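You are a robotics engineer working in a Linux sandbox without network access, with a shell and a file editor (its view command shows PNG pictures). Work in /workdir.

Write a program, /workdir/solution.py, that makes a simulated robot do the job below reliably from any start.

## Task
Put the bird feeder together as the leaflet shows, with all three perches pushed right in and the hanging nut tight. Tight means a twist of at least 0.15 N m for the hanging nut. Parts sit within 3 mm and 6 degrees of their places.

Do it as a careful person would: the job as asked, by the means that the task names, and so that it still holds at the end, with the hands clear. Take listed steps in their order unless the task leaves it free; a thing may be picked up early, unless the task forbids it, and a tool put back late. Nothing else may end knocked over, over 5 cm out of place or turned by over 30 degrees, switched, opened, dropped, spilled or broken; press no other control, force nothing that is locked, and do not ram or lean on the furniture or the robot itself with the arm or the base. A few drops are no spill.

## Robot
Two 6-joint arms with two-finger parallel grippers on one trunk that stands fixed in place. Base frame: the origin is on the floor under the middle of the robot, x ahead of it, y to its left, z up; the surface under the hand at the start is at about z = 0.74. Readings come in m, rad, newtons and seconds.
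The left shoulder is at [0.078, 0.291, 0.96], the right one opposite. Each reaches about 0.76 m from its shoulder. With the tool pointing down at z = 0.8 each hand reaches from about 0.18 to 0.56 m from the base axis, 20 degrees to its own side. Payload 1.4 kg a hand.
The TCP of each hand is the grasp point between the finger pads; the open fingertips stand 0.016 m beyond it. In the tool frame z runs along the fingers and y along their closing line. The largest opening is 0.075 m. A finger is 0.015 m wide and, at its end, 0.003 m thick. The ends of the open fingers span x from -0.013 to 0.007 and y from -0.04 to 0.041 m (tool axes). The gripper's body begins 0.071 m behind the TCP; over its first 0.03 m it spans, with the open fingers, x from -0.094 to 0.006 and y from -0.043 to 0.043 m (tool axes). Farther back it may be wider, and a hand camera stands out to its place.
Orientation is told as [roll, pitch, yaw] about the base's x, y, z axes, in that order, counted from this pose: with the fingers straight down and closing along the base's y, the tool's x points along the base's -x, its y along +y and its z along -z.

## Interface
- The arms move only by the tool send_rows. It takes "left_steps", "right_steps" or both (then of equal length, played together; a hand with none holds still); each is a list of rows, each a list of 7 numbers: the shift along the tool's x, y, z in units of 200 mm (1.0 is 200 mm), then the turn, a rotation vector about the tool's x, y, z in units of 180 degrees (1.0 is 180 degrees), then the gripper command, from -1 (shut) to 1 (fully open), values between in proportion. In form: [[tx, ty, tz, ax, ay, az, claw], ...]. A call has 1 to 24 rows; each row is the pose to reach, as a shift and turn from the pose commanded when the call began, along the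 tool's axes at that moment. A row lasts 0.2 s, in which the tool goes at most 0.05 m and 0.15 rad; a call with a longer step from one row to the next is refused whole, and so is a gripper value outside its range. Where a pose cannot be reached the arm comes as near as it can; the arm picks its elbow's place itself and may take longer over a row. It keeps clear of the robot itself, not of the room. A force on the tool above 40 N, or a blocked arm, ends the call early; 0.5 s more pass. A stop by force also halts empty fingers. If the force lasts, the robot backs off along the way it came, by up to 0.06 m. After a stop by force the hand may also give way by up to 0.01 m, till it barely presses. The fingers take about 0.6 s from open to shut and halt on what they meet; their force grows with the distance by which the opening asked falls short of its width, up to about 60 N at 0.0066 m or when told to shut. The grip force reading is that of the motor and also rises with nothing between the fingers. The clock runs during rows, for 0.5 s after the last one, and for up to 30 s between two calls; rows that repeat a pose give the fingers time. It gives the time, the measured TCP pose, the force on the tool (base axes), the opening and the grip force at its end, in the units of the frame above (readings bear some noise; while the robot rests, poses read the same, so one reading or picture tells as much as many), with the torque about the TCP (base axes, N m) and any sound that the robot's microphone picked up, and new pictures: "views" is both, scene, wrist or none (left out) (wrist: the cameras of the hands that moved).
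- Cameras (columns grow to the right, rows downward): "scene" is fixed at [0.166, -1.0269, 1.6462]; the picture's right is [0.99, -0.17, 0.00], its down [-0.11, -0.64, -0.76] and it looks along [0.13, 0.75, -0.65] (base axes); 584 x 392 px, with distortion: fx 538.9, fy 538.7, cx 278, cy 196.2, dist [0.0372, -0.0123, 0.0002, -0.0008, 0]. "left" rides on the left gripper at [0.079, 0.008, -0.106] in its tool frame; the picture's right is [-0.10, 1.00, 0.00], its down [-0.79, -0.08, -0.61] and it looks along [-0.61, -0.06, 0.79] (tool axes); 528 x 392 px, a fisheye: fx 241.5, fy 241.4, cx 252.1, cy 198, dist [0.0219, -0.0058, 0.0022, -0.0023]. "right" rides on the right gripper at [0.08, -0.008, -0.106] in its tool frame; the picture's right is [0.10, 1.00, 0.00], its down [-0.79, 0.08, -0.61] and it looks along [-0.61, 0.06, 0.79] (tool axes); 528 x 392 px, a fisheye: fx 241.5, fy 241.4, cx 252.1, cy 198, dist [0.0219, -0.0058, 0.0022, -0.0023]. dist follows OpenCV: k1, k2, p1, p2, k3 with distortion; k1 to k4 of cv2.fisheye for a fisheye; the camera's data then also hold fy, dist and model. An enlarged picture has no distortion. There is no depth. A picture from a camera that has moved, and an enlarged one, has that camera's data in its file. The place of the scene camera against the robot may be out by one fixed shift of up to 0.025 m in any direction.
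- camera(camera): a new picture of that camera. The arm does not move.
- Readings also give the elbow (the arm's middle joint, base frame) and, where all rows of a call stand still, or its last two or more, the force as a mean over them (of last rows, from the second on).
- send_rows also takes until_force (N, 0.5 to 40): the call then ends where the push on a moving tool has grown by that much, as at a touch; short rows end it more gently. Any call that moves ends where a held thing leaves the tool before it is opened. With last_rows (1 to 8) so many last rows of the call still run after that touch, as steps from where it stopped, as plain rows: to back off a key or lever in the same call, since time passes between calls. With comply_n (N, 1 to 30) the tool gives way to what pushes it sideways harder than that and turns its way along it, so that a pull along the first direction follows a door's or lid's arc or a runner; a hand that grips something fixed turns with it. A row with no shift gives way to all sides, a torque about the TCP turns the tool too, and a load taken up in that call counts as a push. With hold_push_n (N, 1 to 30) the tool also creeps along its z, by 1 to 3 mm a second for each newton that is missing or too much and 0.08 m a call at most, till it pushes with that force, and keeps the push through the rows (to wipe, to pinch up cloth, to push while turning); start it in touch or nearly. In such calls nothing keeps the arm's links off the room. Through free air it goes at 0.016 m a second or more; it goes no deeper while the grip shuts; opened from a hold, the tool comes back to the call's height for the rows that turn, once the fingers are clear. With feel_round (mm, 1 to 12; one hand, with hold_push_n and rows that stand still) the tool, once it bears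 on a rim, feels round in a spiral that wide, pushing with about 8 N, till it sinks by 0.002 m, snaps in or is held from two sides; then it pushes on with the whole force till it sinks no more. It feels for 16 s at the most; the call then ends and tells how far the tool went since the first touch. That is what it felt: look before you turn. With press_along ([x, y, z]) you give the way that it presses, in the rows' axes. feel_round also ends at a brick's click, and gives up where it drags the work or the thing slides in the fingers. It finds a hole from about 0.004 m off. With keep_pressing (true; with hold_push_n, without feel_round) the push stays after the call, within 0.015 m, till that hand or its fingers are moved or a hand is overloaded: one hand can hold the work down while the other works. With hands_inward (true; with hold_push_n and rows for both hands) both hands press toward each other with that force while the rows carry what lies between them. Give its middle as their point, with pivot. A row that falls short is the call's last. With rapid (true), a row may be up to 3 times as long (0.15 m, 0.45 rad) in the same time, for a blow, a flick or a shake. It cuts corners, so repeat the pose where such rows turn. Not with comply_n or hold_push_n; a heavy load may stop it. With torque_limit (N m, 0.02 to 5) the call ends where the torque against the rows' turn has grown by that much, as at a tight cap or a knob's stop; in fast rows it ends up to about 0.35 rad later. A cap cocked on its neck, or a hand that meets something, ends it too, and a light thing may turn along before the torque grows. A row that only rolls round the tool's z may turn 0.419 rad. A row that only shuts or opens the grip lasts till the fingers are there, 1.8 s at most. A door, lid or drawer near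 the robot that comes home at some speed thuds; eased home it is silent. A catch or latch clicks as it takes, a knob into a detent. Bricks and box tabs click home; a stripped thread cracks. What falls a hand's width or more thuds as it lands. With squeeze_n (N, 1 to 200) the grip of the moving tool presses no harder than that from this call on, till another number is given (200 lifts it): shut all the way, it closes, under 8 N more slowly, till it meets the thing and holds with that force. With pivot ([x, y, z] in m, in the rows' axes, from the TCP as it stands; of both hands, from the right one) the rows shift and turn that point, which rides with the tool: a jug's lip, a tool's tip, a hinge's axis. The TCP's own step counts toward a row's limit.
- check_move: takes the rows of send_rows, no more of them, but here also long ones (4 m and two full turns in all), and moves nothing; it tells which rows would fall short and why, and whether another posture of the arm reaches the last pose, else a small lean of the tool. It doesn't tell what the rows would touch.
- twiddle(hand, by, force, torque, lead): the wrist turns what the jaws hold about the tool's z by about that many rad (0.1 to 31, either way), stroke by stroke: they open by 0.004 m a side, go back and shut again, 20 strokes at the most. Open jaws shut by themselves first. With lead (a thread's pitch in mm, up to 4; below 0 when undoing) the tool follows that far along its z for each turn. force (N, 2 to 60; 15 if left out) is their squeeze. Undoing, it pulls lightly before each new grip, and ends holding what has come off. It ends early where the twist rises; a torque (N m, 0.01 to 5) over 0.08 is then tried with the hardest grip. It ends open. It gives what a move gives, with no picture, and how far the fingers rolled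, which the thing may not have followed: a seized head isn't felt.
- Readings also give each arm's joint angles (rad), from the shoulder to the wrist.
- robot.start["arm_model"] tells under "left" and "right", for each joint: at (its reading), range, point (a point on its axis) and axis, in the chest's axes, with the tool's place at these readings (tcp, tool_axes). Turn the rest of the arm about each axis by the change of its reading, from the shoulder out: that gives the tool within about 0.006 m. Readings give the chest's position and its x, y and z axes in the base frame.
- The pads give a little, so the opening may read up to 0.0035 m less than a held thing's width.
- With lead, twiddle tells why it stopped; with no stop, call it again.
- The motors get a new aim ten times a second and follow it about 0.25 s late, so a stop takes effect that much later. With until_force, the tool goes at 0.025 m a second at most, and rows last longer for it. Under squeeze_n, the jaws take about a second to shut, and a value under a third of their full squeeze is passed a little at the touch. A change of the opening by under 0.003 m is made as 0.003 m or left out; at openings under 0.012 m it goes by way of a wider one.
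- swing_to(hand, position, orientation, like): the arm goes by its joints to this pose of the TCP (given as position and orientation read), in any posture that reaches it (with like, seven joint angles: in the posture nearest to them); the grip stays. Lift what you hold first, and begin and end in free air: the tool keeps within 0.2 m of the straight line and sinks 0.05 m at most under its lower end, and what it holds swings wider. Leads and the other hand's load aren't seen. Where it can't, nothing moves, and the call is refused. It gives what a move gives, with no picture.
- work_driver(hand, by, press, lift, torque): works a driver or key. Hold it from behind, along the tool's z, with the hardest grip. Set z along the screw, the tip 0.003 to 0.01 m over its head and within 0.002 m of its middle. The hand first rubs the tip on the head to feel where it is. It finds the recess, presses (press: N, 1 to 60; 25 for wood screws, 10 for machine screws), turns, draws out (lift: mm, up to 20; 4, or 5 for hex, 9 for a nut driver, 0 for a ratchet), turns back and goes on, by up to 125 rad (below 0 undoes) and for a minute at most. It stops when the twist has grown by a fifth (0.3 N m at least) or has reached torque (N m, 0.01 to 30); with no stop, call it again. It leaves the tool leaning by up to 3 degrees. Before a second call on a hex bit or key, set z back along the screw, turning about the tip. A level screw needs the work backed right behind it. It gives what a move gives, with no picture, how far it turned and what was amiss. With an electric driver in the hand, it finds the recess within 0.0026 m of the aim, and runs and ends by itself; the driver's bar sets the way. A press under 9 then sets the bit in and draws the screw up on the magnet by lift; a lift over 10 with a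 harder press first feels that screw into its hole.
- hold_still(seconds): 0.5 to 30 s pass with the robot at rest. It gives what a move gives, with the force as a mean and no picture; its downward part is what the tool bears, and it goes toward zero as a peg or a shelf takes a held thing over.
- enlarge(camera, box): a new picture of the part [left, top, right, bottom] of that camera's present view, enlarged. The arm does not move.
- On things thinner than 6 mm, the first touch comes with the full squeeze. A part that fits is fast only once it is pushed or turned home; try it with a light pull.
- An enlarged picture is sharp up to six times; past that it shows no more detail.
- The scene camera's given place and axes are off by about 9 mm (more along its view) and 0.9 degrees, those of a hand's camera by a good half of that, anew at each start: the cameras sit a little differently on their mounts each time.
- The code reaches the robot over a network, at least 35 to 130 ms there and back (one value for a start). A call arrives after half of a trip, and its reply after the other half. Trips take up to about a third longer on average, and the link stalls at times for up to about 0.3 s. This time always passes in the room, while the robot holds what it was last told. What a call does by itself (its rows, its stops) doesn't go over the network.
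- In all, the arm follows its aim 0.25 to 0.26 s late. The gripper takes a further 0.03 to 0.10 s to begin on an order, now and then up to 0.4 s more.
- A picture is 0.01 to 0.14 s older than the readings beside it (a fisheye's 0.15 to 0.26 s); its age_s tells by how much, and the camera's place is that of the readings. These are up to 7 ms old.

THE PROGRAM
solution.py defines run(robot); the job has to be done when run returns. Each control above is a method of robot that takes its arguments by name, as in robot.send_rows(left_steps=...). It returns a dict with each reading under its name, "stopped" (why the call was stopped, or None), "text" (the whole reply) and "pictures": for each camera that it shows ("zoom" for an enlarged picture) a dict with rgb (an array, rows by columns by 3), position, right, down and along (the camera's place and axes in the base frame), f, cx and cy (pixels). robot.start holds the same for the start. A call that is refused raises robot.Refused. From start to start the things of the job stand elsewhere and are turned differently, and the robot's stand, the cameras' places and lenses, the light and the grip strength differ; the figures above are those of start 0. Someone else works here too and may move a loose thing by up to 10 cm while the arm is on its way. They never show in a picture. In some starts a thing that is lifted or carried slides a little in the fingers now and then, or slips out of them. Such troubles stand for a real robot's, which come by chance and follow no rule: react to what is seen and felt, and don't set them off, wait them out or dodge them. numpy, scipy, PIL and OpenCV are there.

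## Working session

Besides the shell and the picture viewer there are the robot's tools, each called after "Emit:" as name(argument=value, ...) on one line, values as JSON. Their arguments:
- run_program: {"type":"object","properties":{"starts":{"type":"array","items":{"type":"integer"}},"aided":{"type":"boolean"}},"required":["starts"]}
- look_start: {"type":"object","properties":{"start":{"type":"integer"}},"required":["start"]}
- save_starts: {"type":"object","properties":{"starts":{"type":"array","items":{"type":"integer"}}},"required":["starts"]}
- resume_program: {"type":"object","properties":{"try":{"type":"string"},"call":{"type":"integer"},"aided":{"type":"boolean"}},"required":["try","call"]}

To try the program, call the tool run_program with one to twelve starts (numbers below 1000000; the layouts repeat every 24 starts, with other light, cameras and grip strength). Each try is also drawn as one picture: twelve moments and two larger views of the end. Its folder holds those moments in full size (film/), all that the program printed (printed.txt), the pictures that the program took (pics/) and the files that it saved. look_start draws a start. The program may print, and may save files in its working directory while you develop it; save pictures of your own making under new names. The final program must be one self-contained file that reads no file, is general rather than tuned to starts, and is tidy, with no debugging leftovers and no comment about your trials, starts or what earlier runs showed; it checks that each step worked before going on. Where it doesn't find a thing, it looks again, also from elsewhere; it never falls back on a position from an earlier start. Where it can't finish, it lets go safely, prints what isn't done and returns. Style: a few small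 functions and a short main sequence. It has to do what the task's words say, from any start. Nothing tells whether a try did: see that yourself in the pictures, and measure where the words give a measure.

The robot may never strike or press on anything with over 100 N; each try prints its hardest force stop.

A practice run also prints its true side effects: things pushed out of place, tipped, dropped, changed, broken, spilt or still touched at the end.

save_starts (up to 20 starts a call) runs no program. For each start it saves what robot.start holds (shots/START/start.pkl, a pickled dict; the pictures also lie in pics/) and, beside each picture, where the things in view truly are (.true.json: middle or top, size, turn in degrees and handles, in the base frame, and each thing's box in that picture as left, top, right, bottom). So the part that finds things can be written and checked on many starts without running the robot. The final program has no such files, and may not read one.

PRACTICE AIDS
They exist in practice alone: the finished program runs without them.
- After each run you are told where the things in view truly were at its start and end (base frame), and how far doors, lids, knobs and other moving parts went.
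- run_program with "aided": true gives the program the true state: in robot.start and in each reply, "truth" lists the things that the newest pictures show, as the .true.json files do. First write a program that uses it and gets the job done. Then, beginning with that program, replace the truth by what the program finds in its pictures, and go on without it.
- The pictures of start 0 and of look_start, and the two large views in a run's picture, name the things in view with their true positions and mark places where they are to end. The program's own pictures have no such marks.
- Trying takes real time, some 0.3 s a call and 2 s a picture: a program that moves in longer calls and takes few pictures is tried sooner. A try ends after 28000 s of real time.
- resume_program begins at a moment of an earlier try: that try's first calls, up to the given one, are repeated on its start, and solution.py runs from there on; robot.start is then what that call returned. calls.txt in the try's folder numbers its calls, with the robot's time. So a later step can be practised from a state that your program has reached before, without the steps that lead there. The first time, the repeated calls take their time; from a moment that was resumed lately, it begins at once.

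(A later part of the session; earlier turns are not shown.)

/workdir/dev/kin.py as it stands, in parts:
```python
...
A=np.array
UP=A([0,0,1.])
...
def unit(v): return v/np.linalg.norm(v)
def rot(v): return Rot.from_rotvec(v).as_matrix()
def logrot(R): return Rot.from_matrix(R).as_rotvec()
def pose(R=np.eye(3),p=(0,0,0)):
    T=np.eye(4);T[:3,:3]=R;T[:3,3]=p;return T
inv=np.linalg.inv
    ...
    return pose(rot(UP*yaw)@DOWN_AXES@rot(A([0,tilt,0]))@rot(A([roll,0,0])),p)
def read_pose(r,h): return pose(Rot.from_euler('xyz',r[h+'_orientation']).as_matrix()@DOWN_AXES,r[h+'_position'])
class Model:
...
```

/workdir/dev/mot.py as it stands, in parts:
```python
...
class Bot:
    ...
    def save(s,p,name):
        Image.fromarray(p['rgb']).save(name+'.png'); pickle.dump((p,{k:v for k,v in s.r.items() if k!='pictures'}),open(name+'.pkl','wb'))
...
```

View /workdir/pics/m.png

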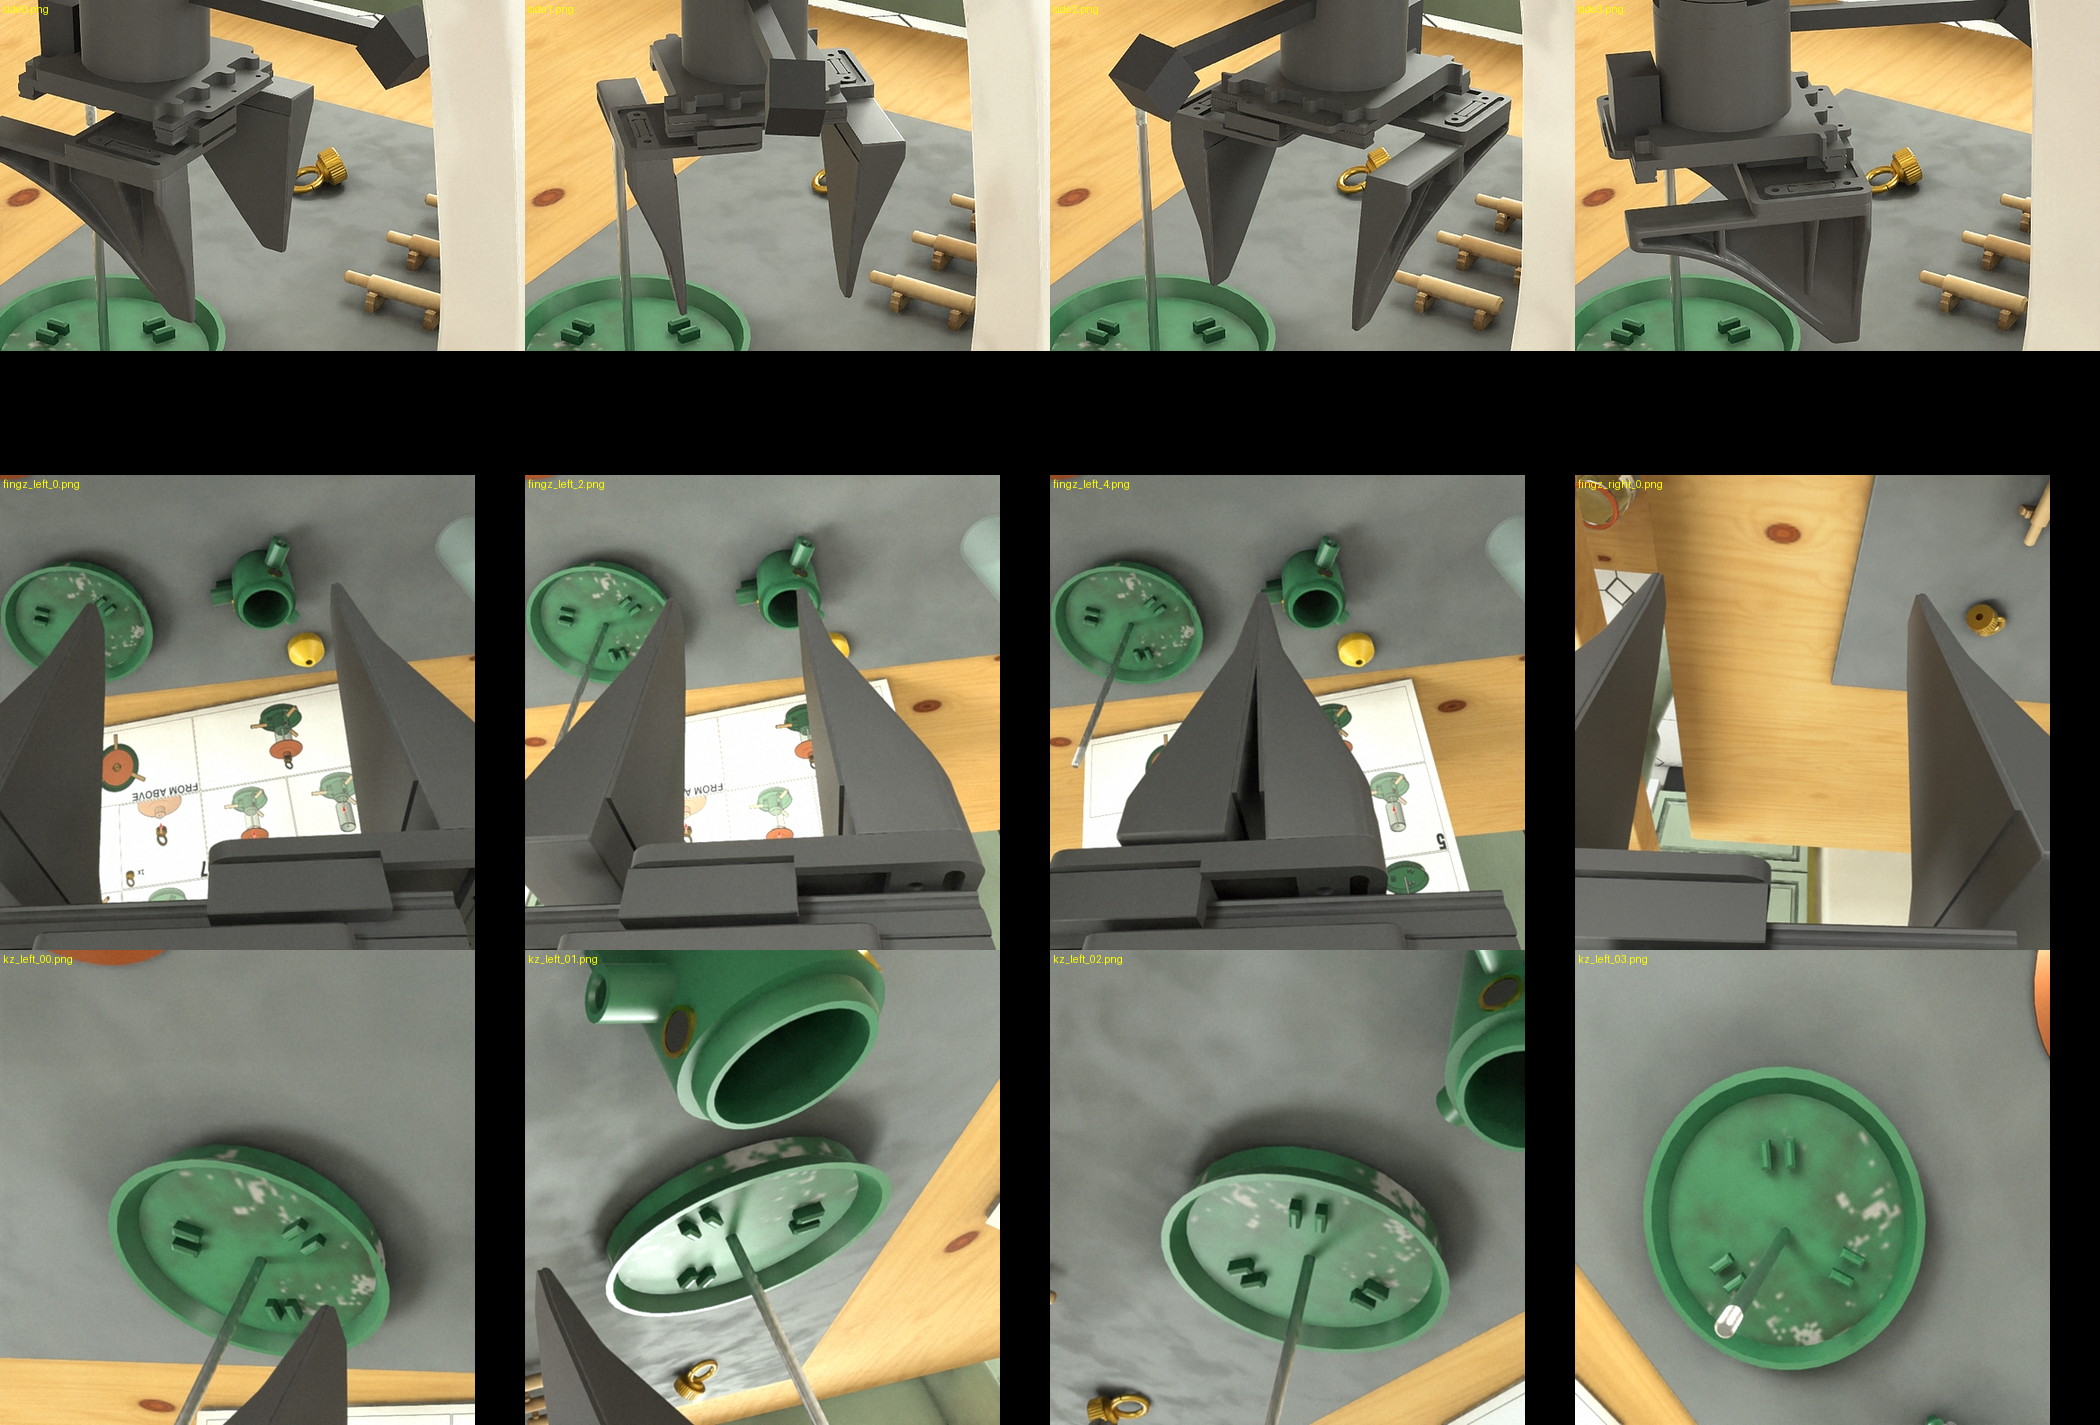

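```bash
cd /workdir; cat > dev/vis.py <<'E'
from kin import *
import cv2
from scipy.spatial import ConvexHull
MM=1e-3
def apply(T,P): return P@T[:3,:3].T+T[:3,3]
def norm(v): return np.linalg.norm(v,axis=-1)
def units(v): return v/(norm(v)[...,None]+1e-12)

class Lathe:
    "solid of revolution; outline (r,z) in mm, counter-clockwise"
    def __init__(s,outline,T=np.eye(4),mute=()):
        s.T,s.Ti=T,inv(T); s.a=A(outline,float)*MM; s.b=np.roll(s.a,-1,0)
        s.n=units(s.b-s.a)[:,::-1]*[1,-1]; s.mute=mute
        s.real=(s.a[:,0]+s.b[:,0])>0
    def edges(s,eye,gap):
        eye=apply(s.Ti,eye); rho,phi=np.hypot(*eye[:2]),np.arctan2(eye[1],eye[0]); out=[]
        for i,(a,b,n) in enumerate(zip(s.a,s.b,s.n)):
            m=s.n[i-1]
            if a[0]>0 and i not in s.mute:
                k=int(np.clip(round(a[0]*6.3/gap),12,120)); t=phi+(np.arange(k)+.5)*2*np.pi/k
                r=np.c_[np.cos(t),np.sin(t),0*t]; o=unit(n+m)
                out.append((r*a[0]+UP*a[1],np.cross(UP,r),r*o[0]+UP*o[1],np.full(k,n@m<.9)))
            if s.real[i] and abs(n[0])>1e-3:
                c=(a[0]-n[1]*(eye[2]-a[1])/n[0])/(rho+1e-9)
                if abs(c)<1:
                    k=int(norm(b-a)/gap+.6); p=a+(b-a)*(np.arange(k)[:,None]+.5)/max(k,1)
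                    for t in (phi+np.arccos(c),phi-np.arccos(c)):
                        r=A([np.cos(t),np.sin(t),0]); one=np.ones((k,1))
                        out.append((p[:,:1]*r+p[:,1:]*UP,one*(r*-n[1]+UP*n[0]),one*(r*n[0]+UP*n[1]),np.ones(k,bool)))
        P,t,o,sharp=map(np.concatenate,zip(*out)); R=s.T[:3,:3].T
        return apply(s.T,P),t@R,o@R,sharp
    def hit(s,eye,D):
        "first hit along eye+t*D"
        p=apply(s.Ti,eye); d=D@s.T[:3,:3]; a,b,n=s.a[s.real],s.b[s.real],s.n[s.real]
        nr,nz=n.T; k=(a*n).sum(1)-nz*p[2]; m=nz*d[:,2:]
        dd,pd,pp=(d[:,:2]**2).sum(1)[:,None],(d[:,:2]@p[:2])[:,None],p[:2]@p[:2]
        disc=k*k*dd+2*k*m*pd+m*m*pp-nr*nr*(pp*dd-pd*pd)
        best=np.full(len(D),np.inf)
        with np.errstate(all='ignore'):
            for sg in (1,-1):
                t=(-nr*nr*pd-k*m+sg*nr*np.sqrt(disc))/(nr*nr*dd-m*m)
                r=np.sqrt(pp+2*t*pd+t*t*dd)-a[:,0]; z=p[2]+t*d[:,2:]-a[:,1]
                u=z*nr-r*nz
                ok=(t>0)&(u>=0)&(u<=norm(b-a))&(abs(r*nr+z*nz)<1e-6)
                best=np.minimum(best,np.where(ok,t,np.inf).min(1))
        return best

class Hull:
    "convex solid; corners in mm"
    def __init__(s,corners,T=np.eye(4)):
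        s.V=apply(T,A(corners,float)*MM); h=ConvexHull(s.V); s.eq=h.equations; s.lines=[]
        for i,(f,nb) in enumerate(zip(h.simplices,h.neighbors)):
            for j,o in enumerate(nb):
                c=s.eq[i,:3]@s.eq[o,:3]
                if o>i and c<.9999: s.lines.append((*s.V[np.delete(f,j)],unit(s.eq[i,:3]+s.eq[o,:3]),c<.85))
    def edges(s,eye,gap):
        out=[]
        for a,b,o,sharp in s.lines:
            k=int(norm(b-a)/gap+.6); one=np.ones((k,1))
            out.append((a+(b-a)*(np.arange(k)[:,None]+.5)/max(k,1),one*unit(b-a),one*o,np.full(k,sharp)))
        return tuple(map(np.concatenate,zip(*out)))
    def hit(s,eye,D):
        m=D@s.eq[:,:3].T
        with np.errstate(all='ignore'): t=-(s.eq[:,:3]@eye+s.eq[:,3])/m
        near,far=np.where(m<0,t,-np.inf).max(1),np.where(m>0,t,np.inf).min(1)
        return np.where((near<far)&(near>0),near,np.inf)

def box(x,y,z): return [(a,b,c) for a in x for b in y for c in z]
def spin(a): return pose(rot(UP*a))
def hit(solids,T,eye,D):
    e,d=apply(inv(T),eye),D@T[:3,:3]
    return np.min([s.hit(e,d) for s in solids],0)

class Pic:
    def __init__(s,p):
        s.p=p; s.rgb=p['rgb']; s.f=p['f']; s.c=A([p['cx'],p['cy']]); s.k=p['dist'] if p.get('model')=='fisheye' else None
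        s.T=pose(Rot.from_matrix(A([p['right'],p['down'],p['along']]).T).as_matrix(),p['position'])
        s.ff=A([p['f'],p.get('fy',p['f'])])
        x=np.log(cv2.GaussianBlur(s.rgb.astype(np.float32),(0,0),.8)+12)
        s.feat=np.dstack([x.mean(2),2.5*(x[...,1]-x[...,0]),2*(x[...,:2].mean(2)-x[...,2])])
    def bend(s,th): return th*(1+s.k[0]*th**2+s.k[1]*th**4+s.k[2]*th**6+s.k[3]*th**8)
    def px(s,X):
        if s.k is None: x=X[...,:2]/np.maximum(X[...,2:],1e-4)
        else: r=norm(X[...,:2])+1e-12; x=X[...,:2]*(s.bend(np.arctan2(r,X[...,2]))/r)[...,None]
        return x*s.ff+s.c-OFF
    def ray(s,u):
        x=(A(u,float)+OFF-s.c)/s.ff
        if s.k is None: return units(np.concatenate([x,np.ones_like(x[...,:1])],-1))
        r=norm(x)[...,None]+1e-12; g=np.linspace(0,1.7,200); th=np.interp(r,s.bend(g),g)
        return np.concatenate([x/r*np.sin(th),np.cos(th)],-1)
    def inside(s,u,m=3): return (u>m).all(-1)&(u<A(s.rgb.shape[1::-1])-1-m).all(-1)
    def sample(s,u): return cv2.remap(s.feat,u[...,0].astype(np.float32),u[...,1].astype(np.float32),cv2.INTER_LINEAR,borderMode=cv2.BORDER_REPLICATE)
OFF=0.5

def model_edges(solids,T,eye,gap,blockers=(),margin=.0):
    "visible edge points (part frame), tangents, side (+-1 on the outline)"
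    e=apply(inv(T),eye)
    P,t,o,sharp=map(np.concatenate,zip(*[s.edges(e,gap) for s in solids]))
    I=np.eye(4)
    keep=hit(solids,I,e,P+o*.12*MM-e)>.9995
    idx=np.flatnonzero(keep); P,t,sharp=P[keep],t[keep],sharp[keep]
    n=units(np.cross(P-e,t)); 
    free=[np.isinf(hit(solids,I,e,P+sg*n*.35*MM-e)) for sg in (1,-1)]
    side=free[0].astype(int)-free[1]
    keep=(sharp|(side!=0))&(norm(np.cross(units(P-e),t))>.15)
    for sol,B in blockers:
        for sg in ((-1,0,1) if margin else (0,)):
            keep&=hit(sol,B,eye,apply(T,P+sg*n*margin)-eye)>1
    n=n*np.where(side<0,-1,1)[:,None]
    return P[keep],n[keep],side[keep]!=0,idx[keep]

def search(pic,X,N,outline,reach,hue):
    "X points, N sideways directions (camera frame) -> pixel normals, candidates' offsets and strengths"
    u=pic.px(X); n=units(pic.px(X+N*1e-4)-u)
    # true normal of the edge in the picture
    t=units(pic.px(X+units(np.cross(N,X))*1e-4)-u); m=t[:,::-1]*[1,-1]; n=m*np.sign((m*n).sum(1))[:,None]
    s=np.arange(-reach-2,reach+2.01,.5 if reach<8 else 1.); ds=s[1]-s[0]
    U=u[:,None]+n[:,None]*s[None,:,None]
    F=sum(pic.sample(U+t[:,None]*k) for k in (-1.5,0,1.5))/3
    k=int(round(1/ds)); G=(F[:,2*k:]-F[:,:-2*k])/2; s=s[k:-k]
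    g=norm(G)
    if hue is not None:
        c=-(G[...,1:]@hue)
        g=np.where(outline[:,None],np.sqrt(.25*G[...,0]**2+np.maximum(c,0)**2)*np.where(c>0,1,.5),g)
    peak=(g[:,1:-1]>g[:,:-2])&(g[:,1:-1]>=g[:,2:])
    with np.errstate(all='ignore'): off=np.where(peak,.5*(g[:,:-2]-g[:,2:])/(g[:,:-2]-2*g[:,1:-1]+g[:,2:]),0)
    return u,n,s[1:-1]+off*ds,np.where(peak,g[:,1:-1],0)

def match(pic,X,N,outline,reach,hue):
    u,n,s,g=search(pic,X,N,outline,reach,hue)
    sc=g/(g+.06)*np.exp(-.5*(s/(reach*.7))**2)
    j=sc.argmax(1); i=np.arange(len(j)); g=g[i,j]
    w=g*g/(g*g+.02**2)*pic.inside(u)
    return u+n*s[i,j][:,None],n,w

def nudge(T,d,about=None):
    c=T[:3,3] if about is None else about; R=rot(d[3:])
    return pose(R,c-R@c+d[:3])@T
def diff(T,B): return np.r_[T[:3,3]-B[:3,3],logrot(T[:3,:3]@B[:3,:3].T)]

def fit1(pic,solids,T,hue,sig=(.02,.1),reaches=(24,16,10,6,4,3,2),blockers=(),gap=None,C=None):
    "pose of one part, in the frame in which the camera stands at C"
    C=pic.T if C is None else C; Ci=inv(C); T0=T.copy(); W=np.diag(1/np.repeat(sig,3)**2)
    gap=gap or max(norm(T[:3,3]-C[:3,3])/pic.f*6,.8*MM)
    for reach in reaches:
        P,N,out,_=model_edges(solids,T,C[:3,3],gap,blockers)
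        M=Ci@T; q,n,w0=match(pic,apply(M,P),N@M[:3,:3].T,out,reach,hue)
        w0=w0*np.where(out,1,.3 if reach>6 else 1)
        for it in range(4):
            X=apply(T,P); Xc=apply(Ci,X); u=pic.px(Xc); r=((u-q)*n).sum(1)
            g=np.stack([((pic.px(Xc+Ci[:3,a]*1e-5)-u)*n).sum(1)/1e-5 for a in range(3)],1)
            J=np.c_[g,np.cross(X-T[:3,3],g)]; sc=max(.5,reach*(.5 if it==0 else .2))
            w=w0/(1+(r/sc)**2)/sc**2*.1
            H=J.T@(J*w[:,None])+W
            T=nudge(T,-np.linalg.solve(H,J.T@(w*r)+W@diff(T,T0)))
    vis=pic.inside(u)
    return T,H-W,((abs(r)<1)*w0)[vis].mean()

def draw(pic,items,scale=1,C=None,img=None):
    C=pic.T if C is None else C
    im=cv2.resize(pic.rgb,None,fx=scale,fy=scale,interpolation=cv2.INTER_CUBIC) if img is None else img
    for solids,T in items:
        P,N,out,_=model_edges(solids,T,C[:3,3],max(norm(T[:3,3]-C[:3,3])/pic.f*5,.3*MM))
        for u,o in zip(pic.px(apply(inv(C)@T,P)),out):
            if np.abs(u).max()<5000: cv2.circle(im,tuple(np.round(((u+.5)*scale-.5)*16).astype(int)),12,(255,0,0) if o else (0,0,255),-1,cv2.LINE_AA,4)
    return im
def tile(ims,out='/workdir/pics/m.png',cols=3):
    from PIL import Image
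    h=max(i.shape[0] for i in ims);w=max(i.shape[1] for i in ims)
    W=np.zeros((h*((len(ims)+cols-1)//cols),w*cols,3),np.uint8)
    for k,i in enumerate(ims): W[k//cols*h:k//cols*h+i.shape[0],k%cols*w:k%cols*w+i.shape[1]]=i
    Image.fromarray(W).save(out)
def load(f):
    import pickle
    p,r=pickle.load(open(f,'rb')); pic=Pic(p); pic.r=r; return pic
E
cat > dev/shapes.py <<'E'
from vis import *
THIRDS=[0,2*np.pi/3,4*np.pi/3]
ALONG_X=pose(rot(A([0,np.pi/2,0])))
def lift(z): return pose(p=(0,0,z*MM))
DEF=dict(
dish=dict(rb=66,ro=72.8,ri=69.5,h=20,fl=4,rf=64,lip=3,rl=70,rod=3,top=182,l0=31,l1=43,li=2.6,lo=6.6,lh=10,lc=1.5),
cone=dict(r=18,h1=12,rt=6,h=27,rh=3.5),
collar=dict(r=26.5,h1=48,rs=23.8,h2=57,rc=22.5,h=59,ri=20,sz=27,sr=7,sl=45,sh=4.1,sc=5,f1=41,ft=2,pz=40,pr=6),
tube=dict(r=27.5,ri=24.5,h=85),
roof=dict(r=55,e=1.5,r1=26,h1=16,rk=11,h2=21,h=33,rh=3.5),
perch=dict(r=6,rt=4,lt=18,L=74,c1=1,c2=2),
nut=dict(r=11,h=11,c=1,rn=7.5,hn=14,R=10.5,t=2.5,z=29,rh=3),
)
HUE=dict(dish=(1,0),collar=(1,0),cone=(-.2,1),tube=(.9,-.3),roof=(-.9,.4),perch=(-.6,.8),nut=(-.4,.9))
HUE={k:A(v) for k,v in HUE.items()}
class NS:
    def __init__(s,d): s.__dict__.update(d)
def shape(name,par=None):
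    p=NS(par or DEF[name])
    if name=='dish':
        S=[Lathe([(0,0),(p.rb,0),(p.rl,p.h-p.lip),(p.ro,p.h-p.lip),(p.ro,p.h),(p.ri,p.h),(p.rf,p.fl),(0,p.fl)]),
           Lathe([(0,p.fl),(p.rod,p.fl),(p.rod,p.top-1.5),(p.rod-1.2,p.top),(0,p.top)])]
        for a in THIRDS:
            for sg in (1,-1):
                S.append(Hull(box((p.l0,p.l1),(sg*p.li,sg*p.lo),(p.fl,p.lh-p.lc))+box((p.l0,p.l1),(sg*(p.li+p.lc),sg*p.lo),(p.lh,)),spin(a)))
        return S
    if name=='cone': return [Lathe([(p.rh,0),(p.r,0),(p.r,p.h1),(p.rt,p.h),(p.rh,p.h)])]
    if name=='collar':
        S=[Lathe([(p.ri,0),(p.r,0),(p.r,p.h1),(p.rs,p.h1),(p.rs,p.h2),(p.rc,p.h),(p.ri,p.h)])]
        for a in THIRDS:
            S.append(Lathe([(0,p.r-2),(p.sr,p.r-2),(p.sr,p.sl),(p.sc,p.sl),(p.sh,p.sl-1),(p.sh,p.r),(0,p.r)],spin(a)@lift(p.sz)@ALONG_X))
            S.append(Hull(box((p.r-1,p.f1),(-p.ft,p.ft),(0,p.sz-p.sr+1)),spin(a)))
            S.append(Lathe([(0,p.r-1),(p.pr,p.r-1),(p.pr,p.r+.6),(0,p.r+.6)],spin(a)@lift(p.pz)@ALONG_X))
        return S
    if name=='tube': return [Lathe([(p.ri,0),(p.r,0),(p.r,p.h),(p.ri,p.h)])]
    if name=='roof': return [Lathe([(p.rh,0),(p.r,0),(p.r,p.e),(p.r1,p.h1),(p.rk,p.h2),(p.rk,p.h),(p.rh,p.h)])]
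    if name=='perch': return [Lathe([(0,0),(p.rt-p.c1,0),(p.rt,p.c1),(p.rt,p.lt),(p.r,p.lt),(p.r,p.L-p.c2),(p.r-p.c2,p.L),(0,p.L)])]
    if name=='nut':
        t=np.arange(16)*np.pi/8
        return [Lathe([(p.rh,0),(p.r-p.c,0),(p.r,p.c),(p.r,p.h-p.c),(p.r-p.c,p.h),(p.rn,p.h),(p.rn,p.hn),(p.rh,p.hn+2)]),
                Lathe(np.c_[p.R+p.t*np.cos(t),p.t*np.sin(t)],lift(p.z)@ALONG_X)]
def shapefit(name,pics,Ts,free,par,rounds=(6,4,3,2,2,2)):
    "joint fit of shape numbers and one pose per picture"
    par=dict(par); par0=dict(par); Ts=list(Ts); nf=len(free)
    for reach in rounds:
        H=np.zeros((nf+6*len(pics),)*2); g=np.zeros(len(H)); S=shape(name,par); rs=[]
        Sd=[shape(name,{**par,k:par[k]+1e-4}) for k in free]
        for i,(pic,T) in enumerate(zip(pics,Ts)):
            C=pic.T; M=inv(C)@T; e=inv(M)[:3,3]; gap=max(norm(e)/pic.f*4,.5*MM)*1.00317
            P,N,out,idx=model_edges(S,T,C[:3,3],gap)
            q,n,w=match(pic,apply(M,P),N@M[:3,:3].T,out,reach,HUE[name])
            f=lambda P,T:((pic.px(apply(inv(C)@T,P))-q)*n).sum(1)
            r=f(P,T); J=np.zeros((len(r),nf+6))
            for k,s in enumerate(Sd): J[:,k]=np.clip((f(np.concatenate([x.edges(e,gap)[0] for x in s])[idx],T)-r)/1e-4,-50,50)
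            for k in range(6): J[:,nf+k]=(f(P,nudge(T,np.eye(6)[k]*1e-6))-r)/1e-6
            w=w/(1+(r/max(.5,reach*.25))**2); ix=np.r_[:nf,nf+6*i:nf+6*i+6]
            H[np.ix_(ix,ix)]+=J.T@(J*w[:,None])+np.diag([0]*nf+[1e3]*3+[300]*3); g[ix]+=J.T@(w*r); rs.append(np.median(abs(r[w>.05])))
        H[:nf,:nf]+=np.eye(nf)*3
        d=-np.linalg.solve(H,g)
        for k,x in zip(free,d): par[k]+=x
        Ts=[nudge(T,d[nf+6*i:nf+6*i+6]) for i,T in enumerate(Ts)]
    print(name,{k:round(float(v),2) for k,v in par.items()},'sd',np.sqrt(np.diag(inv(H)))[:nf].round(2),'res',np.round(rs,2))
    return par,Ts
def colour_seed(pic,name,T,S):
    "shift T sideways so that its outline covers the part's colour"
    P,_,out,_=model_edges(S,T,pic.T[:3,3],1.5*MM); P=P[P[:,2]<.1]; u=pic.px(apply(inv(pic.T)@T,P))
    c=pic.feat[...,1:]@HUE[name]; c=np.clip((c-np.median(c))/.3,0,1)-.5
    m=np.zeros(c.shape,np.float32); cv2.fillConvexPoly(m,cv2.convexHull(u.astype(np.int32)),1)
    k=np.fft.irfft2(np.fft.rfft2(c,(1200,1200))*np.conj(np.fft.rfft2(m,(1200,1200))),(1200,1200)); k=np.roll(k,(150,150),(0,1))[:300,:300]
    d=A(np.unravel_index(k.argmax(),k.shape))[::-1]-150; u0=u.mean(0)
    w=np.cross(pic.ray(u0),pic.ray(u0+d))
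    return nudge(T,np.r_[0,0,0,pic.T[:3,:3]@w],pic.T[:3,3])
E
cat > /tmp/t.py <<'E'
import sys,pickle,glob,time; sys.path.insert(0,'/workdir/dev')
from shapes import *
np.set_printoptions(precision=4,suppress=True,linewidth=200)
S=shape('dish'); ims=[];pics=[];Ts=[]
for f in sorted(glob.glob('/workdir/runs/007_start1/kz_left*.pkl'))[:12]:
    pic=load(f); T=pose(rot(UP*np.radians(92)),[.445,.035,.749]); t0=time.time()
    T=colour_seed(pic,'dish',T,S)
    T,H,q=fit1(pic,S,T,HUE['dish'])
    print(f[-10:],diff(T,pose(rot(UP*np.radians(92)),[.445,.035,.749]))*[1e3,1e3,1e3,57,57,57],q,time.time()-t0)
    ims.append(draw(pic,[(S,T)]))
tile(ims,cols=4)
E
python3 /tmp/t.py
```

```text
eft_00.pkl [17.3556 -9.388  19.7317 -3.3867 -3.3353  3.2773] 0.4204190027510946 0.738086462020874
eft_01.pkl [ 25.0981  43.9292 -52.6579  10.1913   2.8766   2.2512] 0.21768529680267787 0.39400291442871094
eft_02.pkl [16.4551 -6.9941 17.2128 -1.5672 -3.339   3.8734] 0.3714229922394976 0.39749693870544434
eft_03.pkl [13.7346 -5.8793  9.3864 -0.8049 -2.8706  1.9841] 0.5477406384521636 0.35791826248168945
eft_04.pkl [ -4.4522 -20.2504  16.3864  -2.9548  -0.4296   0.1671] 0.4922268599847951 0.36626291275024414
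eft_05.pkl [  9.8999 -12.9621  14.9132  -2.235   -0.2799   1.7831] 0.45355336801690793 0.3790016174316406
eft_06.pkl [ -3.1163 -12.6295  16.573   -2.5578  -0.6453   1.6677] 0.379099211629419 0.3368997573852539
eft_07.pkl [  8.2741 -10.6331  11.8337  -2.9704  -3.4921   4.2461] 0.24778424710463973 0.3778090476989746
eft_08.pkl [ 11.3295 -10.59    21.5012  -2.8764  -2.3946   1.2417] 0.44513906230030326 0.3986063003540039
eft_09.pkl [ 3.739  -4.578  15.6622 -2.5248 -2.6547  2.9396] 0.3202223638696422 0.3839073181152344
eft_10.pkl [ 15.7906 -14.8825  19.7499  -2.9879  -2.7297   2.1535] 0.4252900118996463 0.38959383964538574
eft_11.pkl [ 12.2426 -13.2117  21.4642  -2.295   -1.3985   1.3806] 0.4463955565411169 0.4028339385986328
```

View /workdir/pics/m.png

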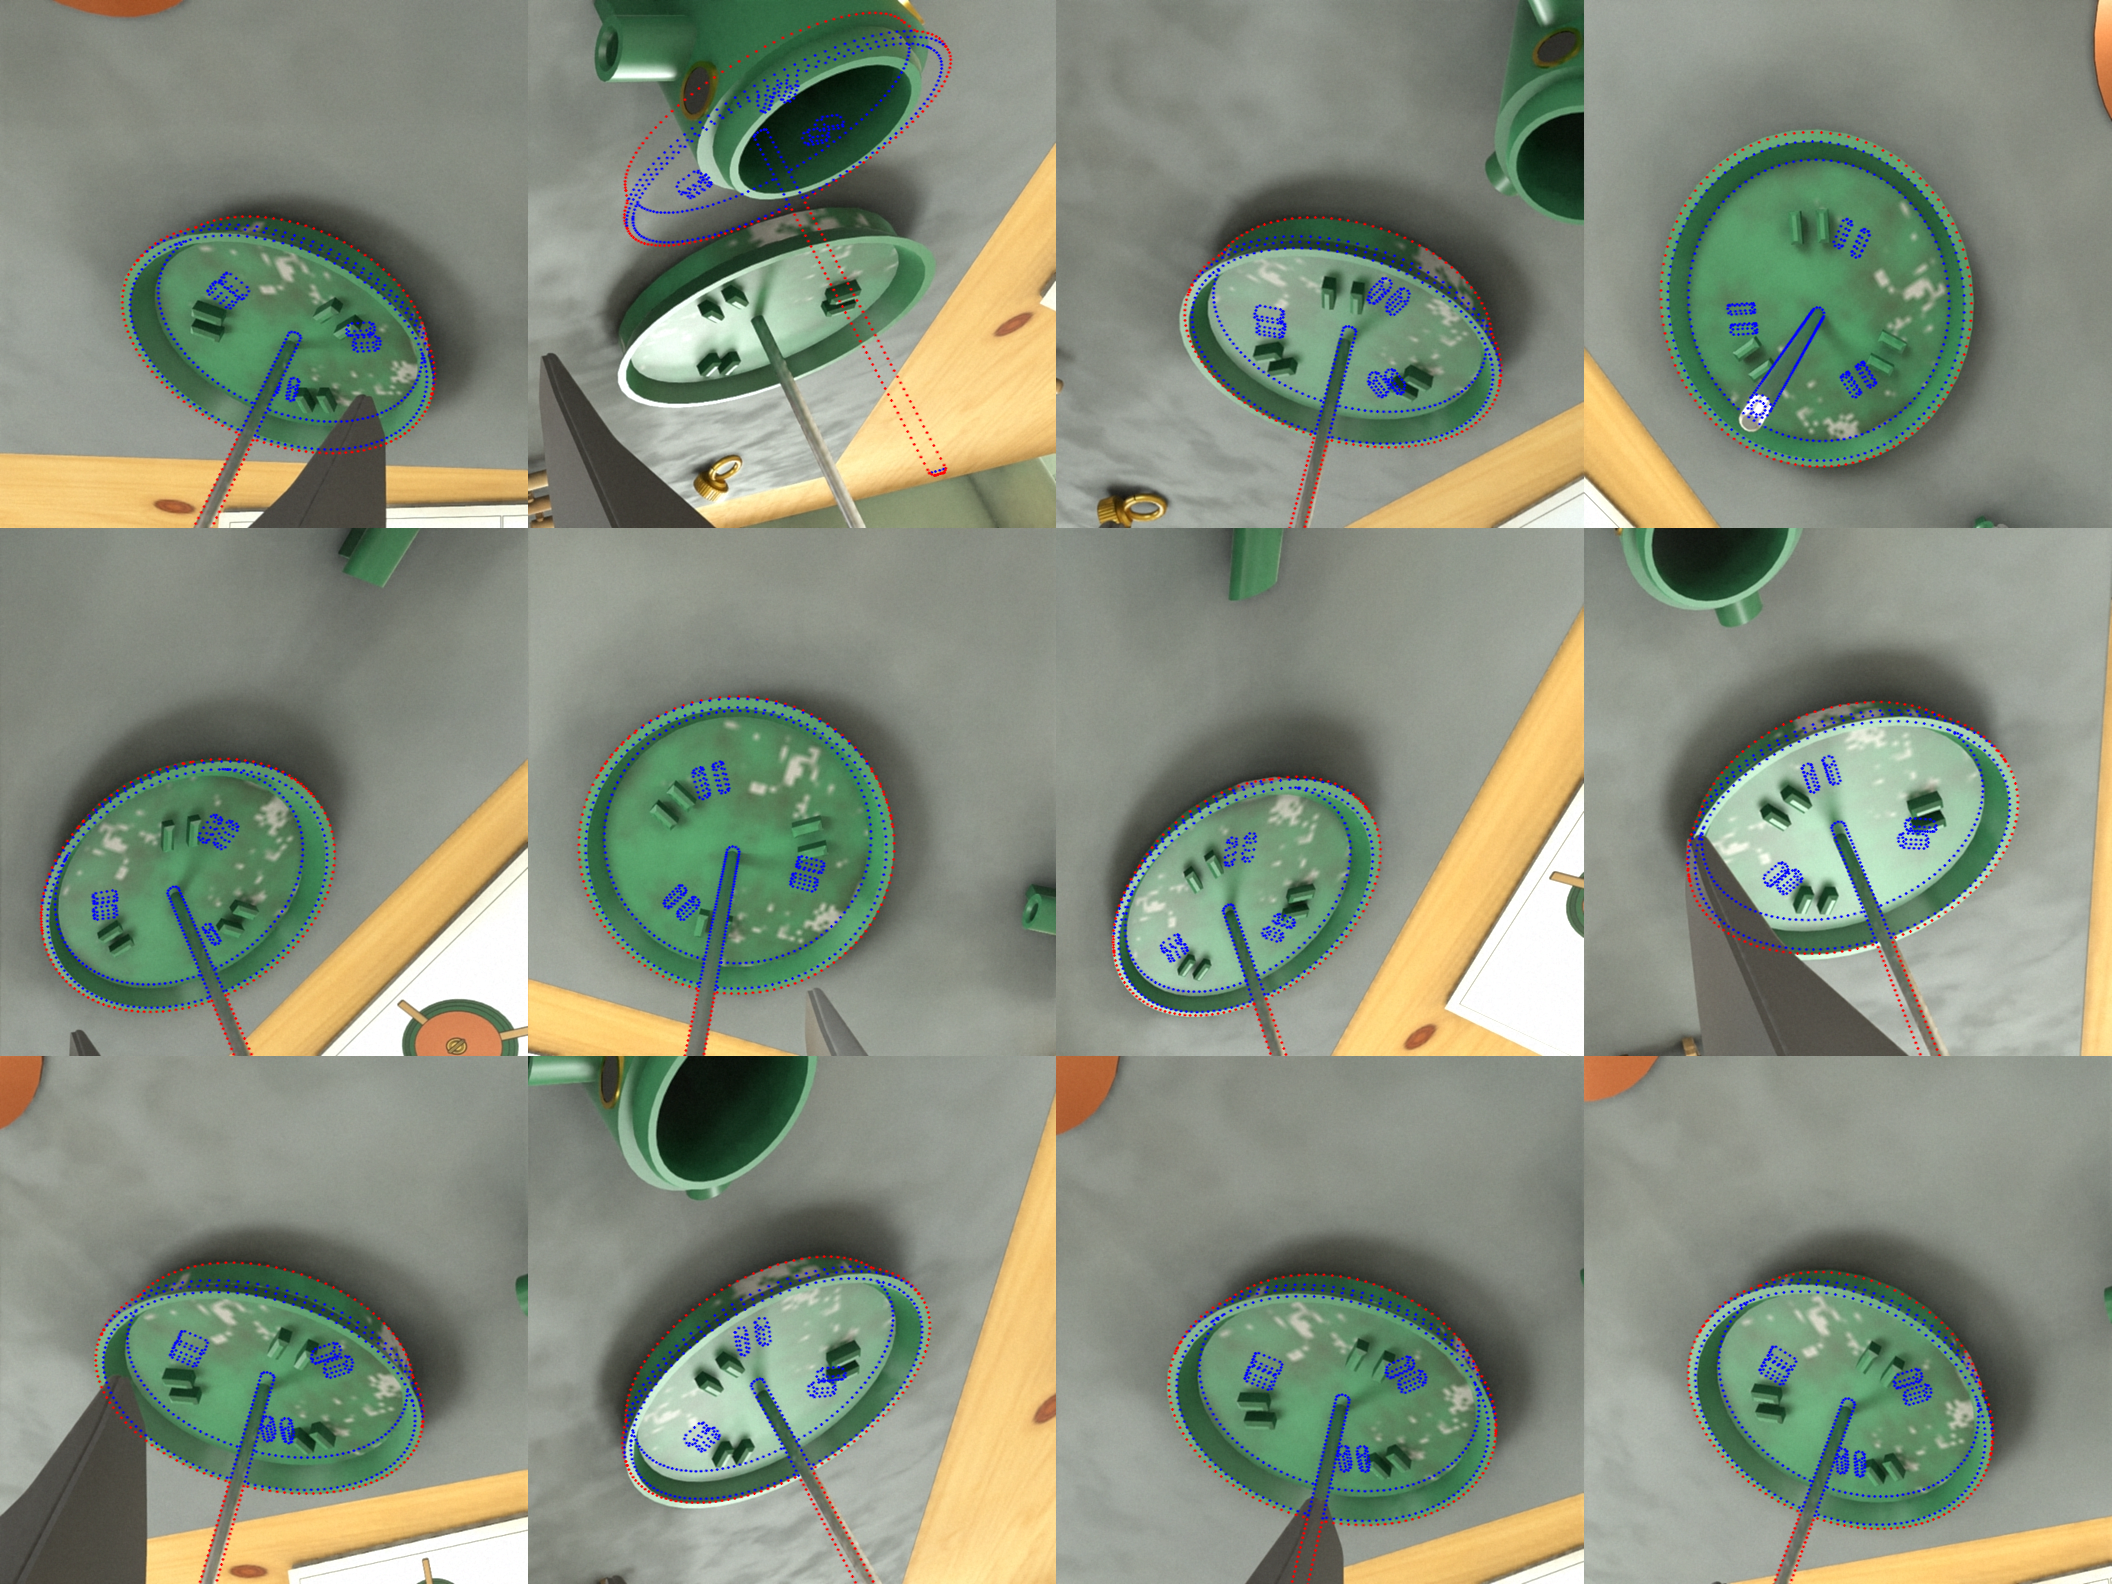

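```bash
cd /workdir; cat > /tmp/t.py <<'E'
import sys,pickle,glob,time; sys.path.insert(0,'/workdir/dev')
from shapes import *
np.set_printoptions(precision=4,suppress=True,linewidth=200)
par=dict(DEF['dish'],top=184,lh=12)
S=shape('dish',par); ims=[];pics=[];Ts=[];names=[]
for run,T0 in (('007_start1',pose(rot(UP*np.radians(92+30)),[.445,.035,.749])),('007_start8',pose(rot(UP*np.radians(-90+30)),[.407,-.002,.749]))):
  for f in sorted(glob.glob(f'/workdir/runs/{run}/kz_*.pkl')):
    pic=load(f)
    T=colour_seed(pic,'dish',T0,S)
    T,H,q=fit1(pic,S,T,HUE['dish'])
    if q>.35: pics.append(pic);Ts.append(T);names.append(f)
print(len(pics))
free=[k for k in par if k not in('ro',)]
par,Ts=shapefit('dish',pics,Ts,free,par)
pickle.dump((par,names,Ts),open('/tmp/dishfit.pkl','wb'))
S=shape('dish',par)
tile([draw(p,[(S,T)],2) for p,T in list(zip(pics,Ts))[2::18][:4]],cols=2)
E
time python3 /tmp/t.py
```

```text
77Traceback (most recent call last):
  File "/tmp/t.py", line 14, in <module>
    par,Ts=shapefit('dish',pics,Ts,free,par)
           ~~~~~~~~^^^^^^^^^^^^^^^^^^^^^^^^^
  File "/workdir/dev/shapes.py", line 54, in shapefit
    for k,s in enumerate(Sd): J[:,k]=np.clip((f(np.concatenate([x.edges(e,gap)[0] for x in s])[idx],T)-r)/1e-4,-50,50)
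                                                ~~~~~~~~~~~~~~~~~~~~~~~~~~~~~~~~~~~~~~~~~~~~~~^^^^^
IndexError: index 1348 is out of bounds for axis 0 with size 1348

real	0m56.909s
user	0m52.924s
sys	0m4.114s
```

View /workdir/pics/m.png

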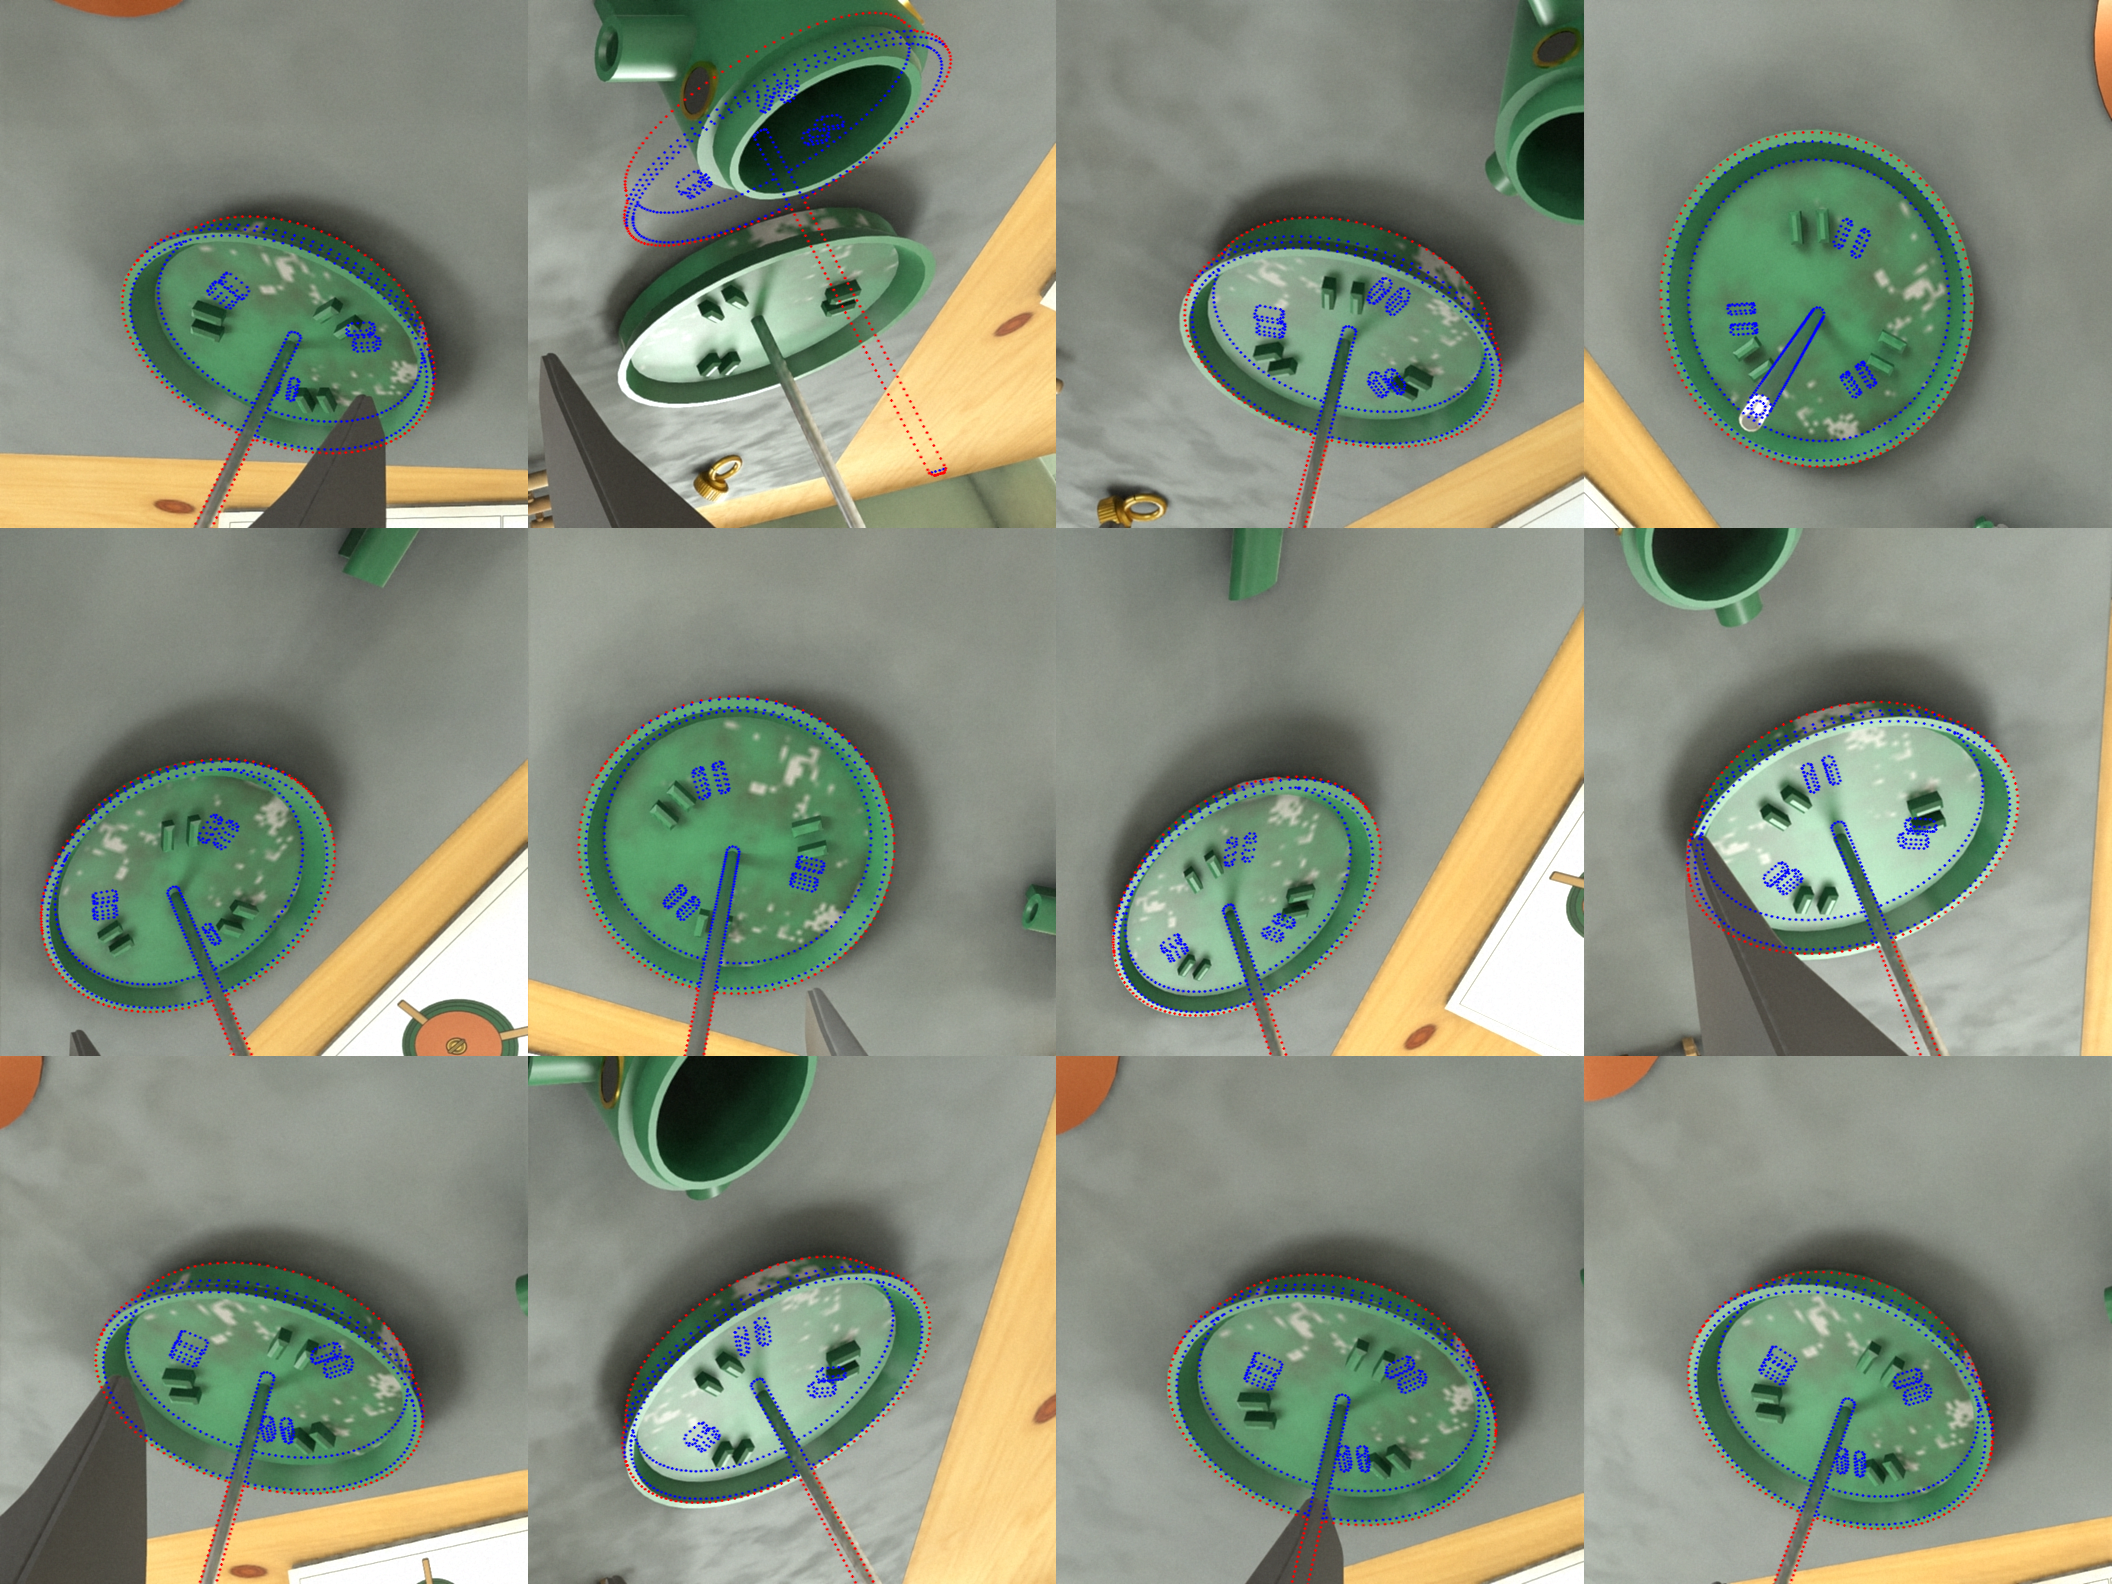

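```bash
cd /workdir; python3 - <<'E'
s=open('dev/shapes.py').read()
s=s.replace("for k,s in enumerate(Sd): J[:,k]=np.clip((f(np.concatenate([x.edges(e,gap)[0] for x in s])[idx],T)-r)/1e-4,-50,50)",
"""for k,s in enumerate(Sd):
                Q=np.concatenate([x.edges(e,gap)[0] for x in s]); dd,j=cKDTree(Q).query(P)
                J[:,k]=np.where(dd<1e-6,(f(Q[j],T)-r)/1e-4,0)""").replace("from vis import *","from vis import *\nfrom scipy.spatial import cKDTree")
open('dev/shapes.py','w').write(s)
E
sed -i 's/\[2::18\]\[:4\]\],cols=2/[2::40][:2]],cols=2/' /tmp/t.py; time python3 /tmp/t.py
```

```text
77
dish {'rb': 66.59, 'ro': 72.8, 'ri': 68.49, 'h': 18.85, 'fl': 3.9, 'rf': 63.6, 'lip': 1.02, 'rl': 68.52, 'rod': 2.84, 'top': 176.67, 'l0': 30.88, 'l1': 43.17, 'li': 2.86, 'lo': 6.5, 'lh': 10.65, 'lc': 1.18} sd [0.04 0.01 0.06 0.07 0.02 0.04 0.56 0.01 0.17 0.02 0.02 0.01 0.02 0.07 0.02] res [0.63 0.63 0.45 0.37 0.35 0.43 0.6  0.65 0.45 0.36 0.57 0.36 0.33 0.33 0.35 0.59 0.43 0.32 0.41 0.67 0.43 0.33 0.34 0.8  0.32 0.61 0.54 0.56 0.34 0.52 0.59 0.72 0.48 0.67 0.61 0.57 0.52 0.41 0.54
 0.37 0.52 0.52 0.66 0.35 0.58 0.65 0.41 0.52 0.57 0.57 0.28 0.46 0.6  0.59 0.44 0.55 0.42 0.39 0.48 0.72 0.54 0.64 0.55 0.62 0.37 0.37 0.62 0.35 0.37 0.63 0.39 0.64 0.43 0.69 0.62 0.57 0.55]
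real	1m38.695s
user	1m36.200s
sys	0m2.768s
```

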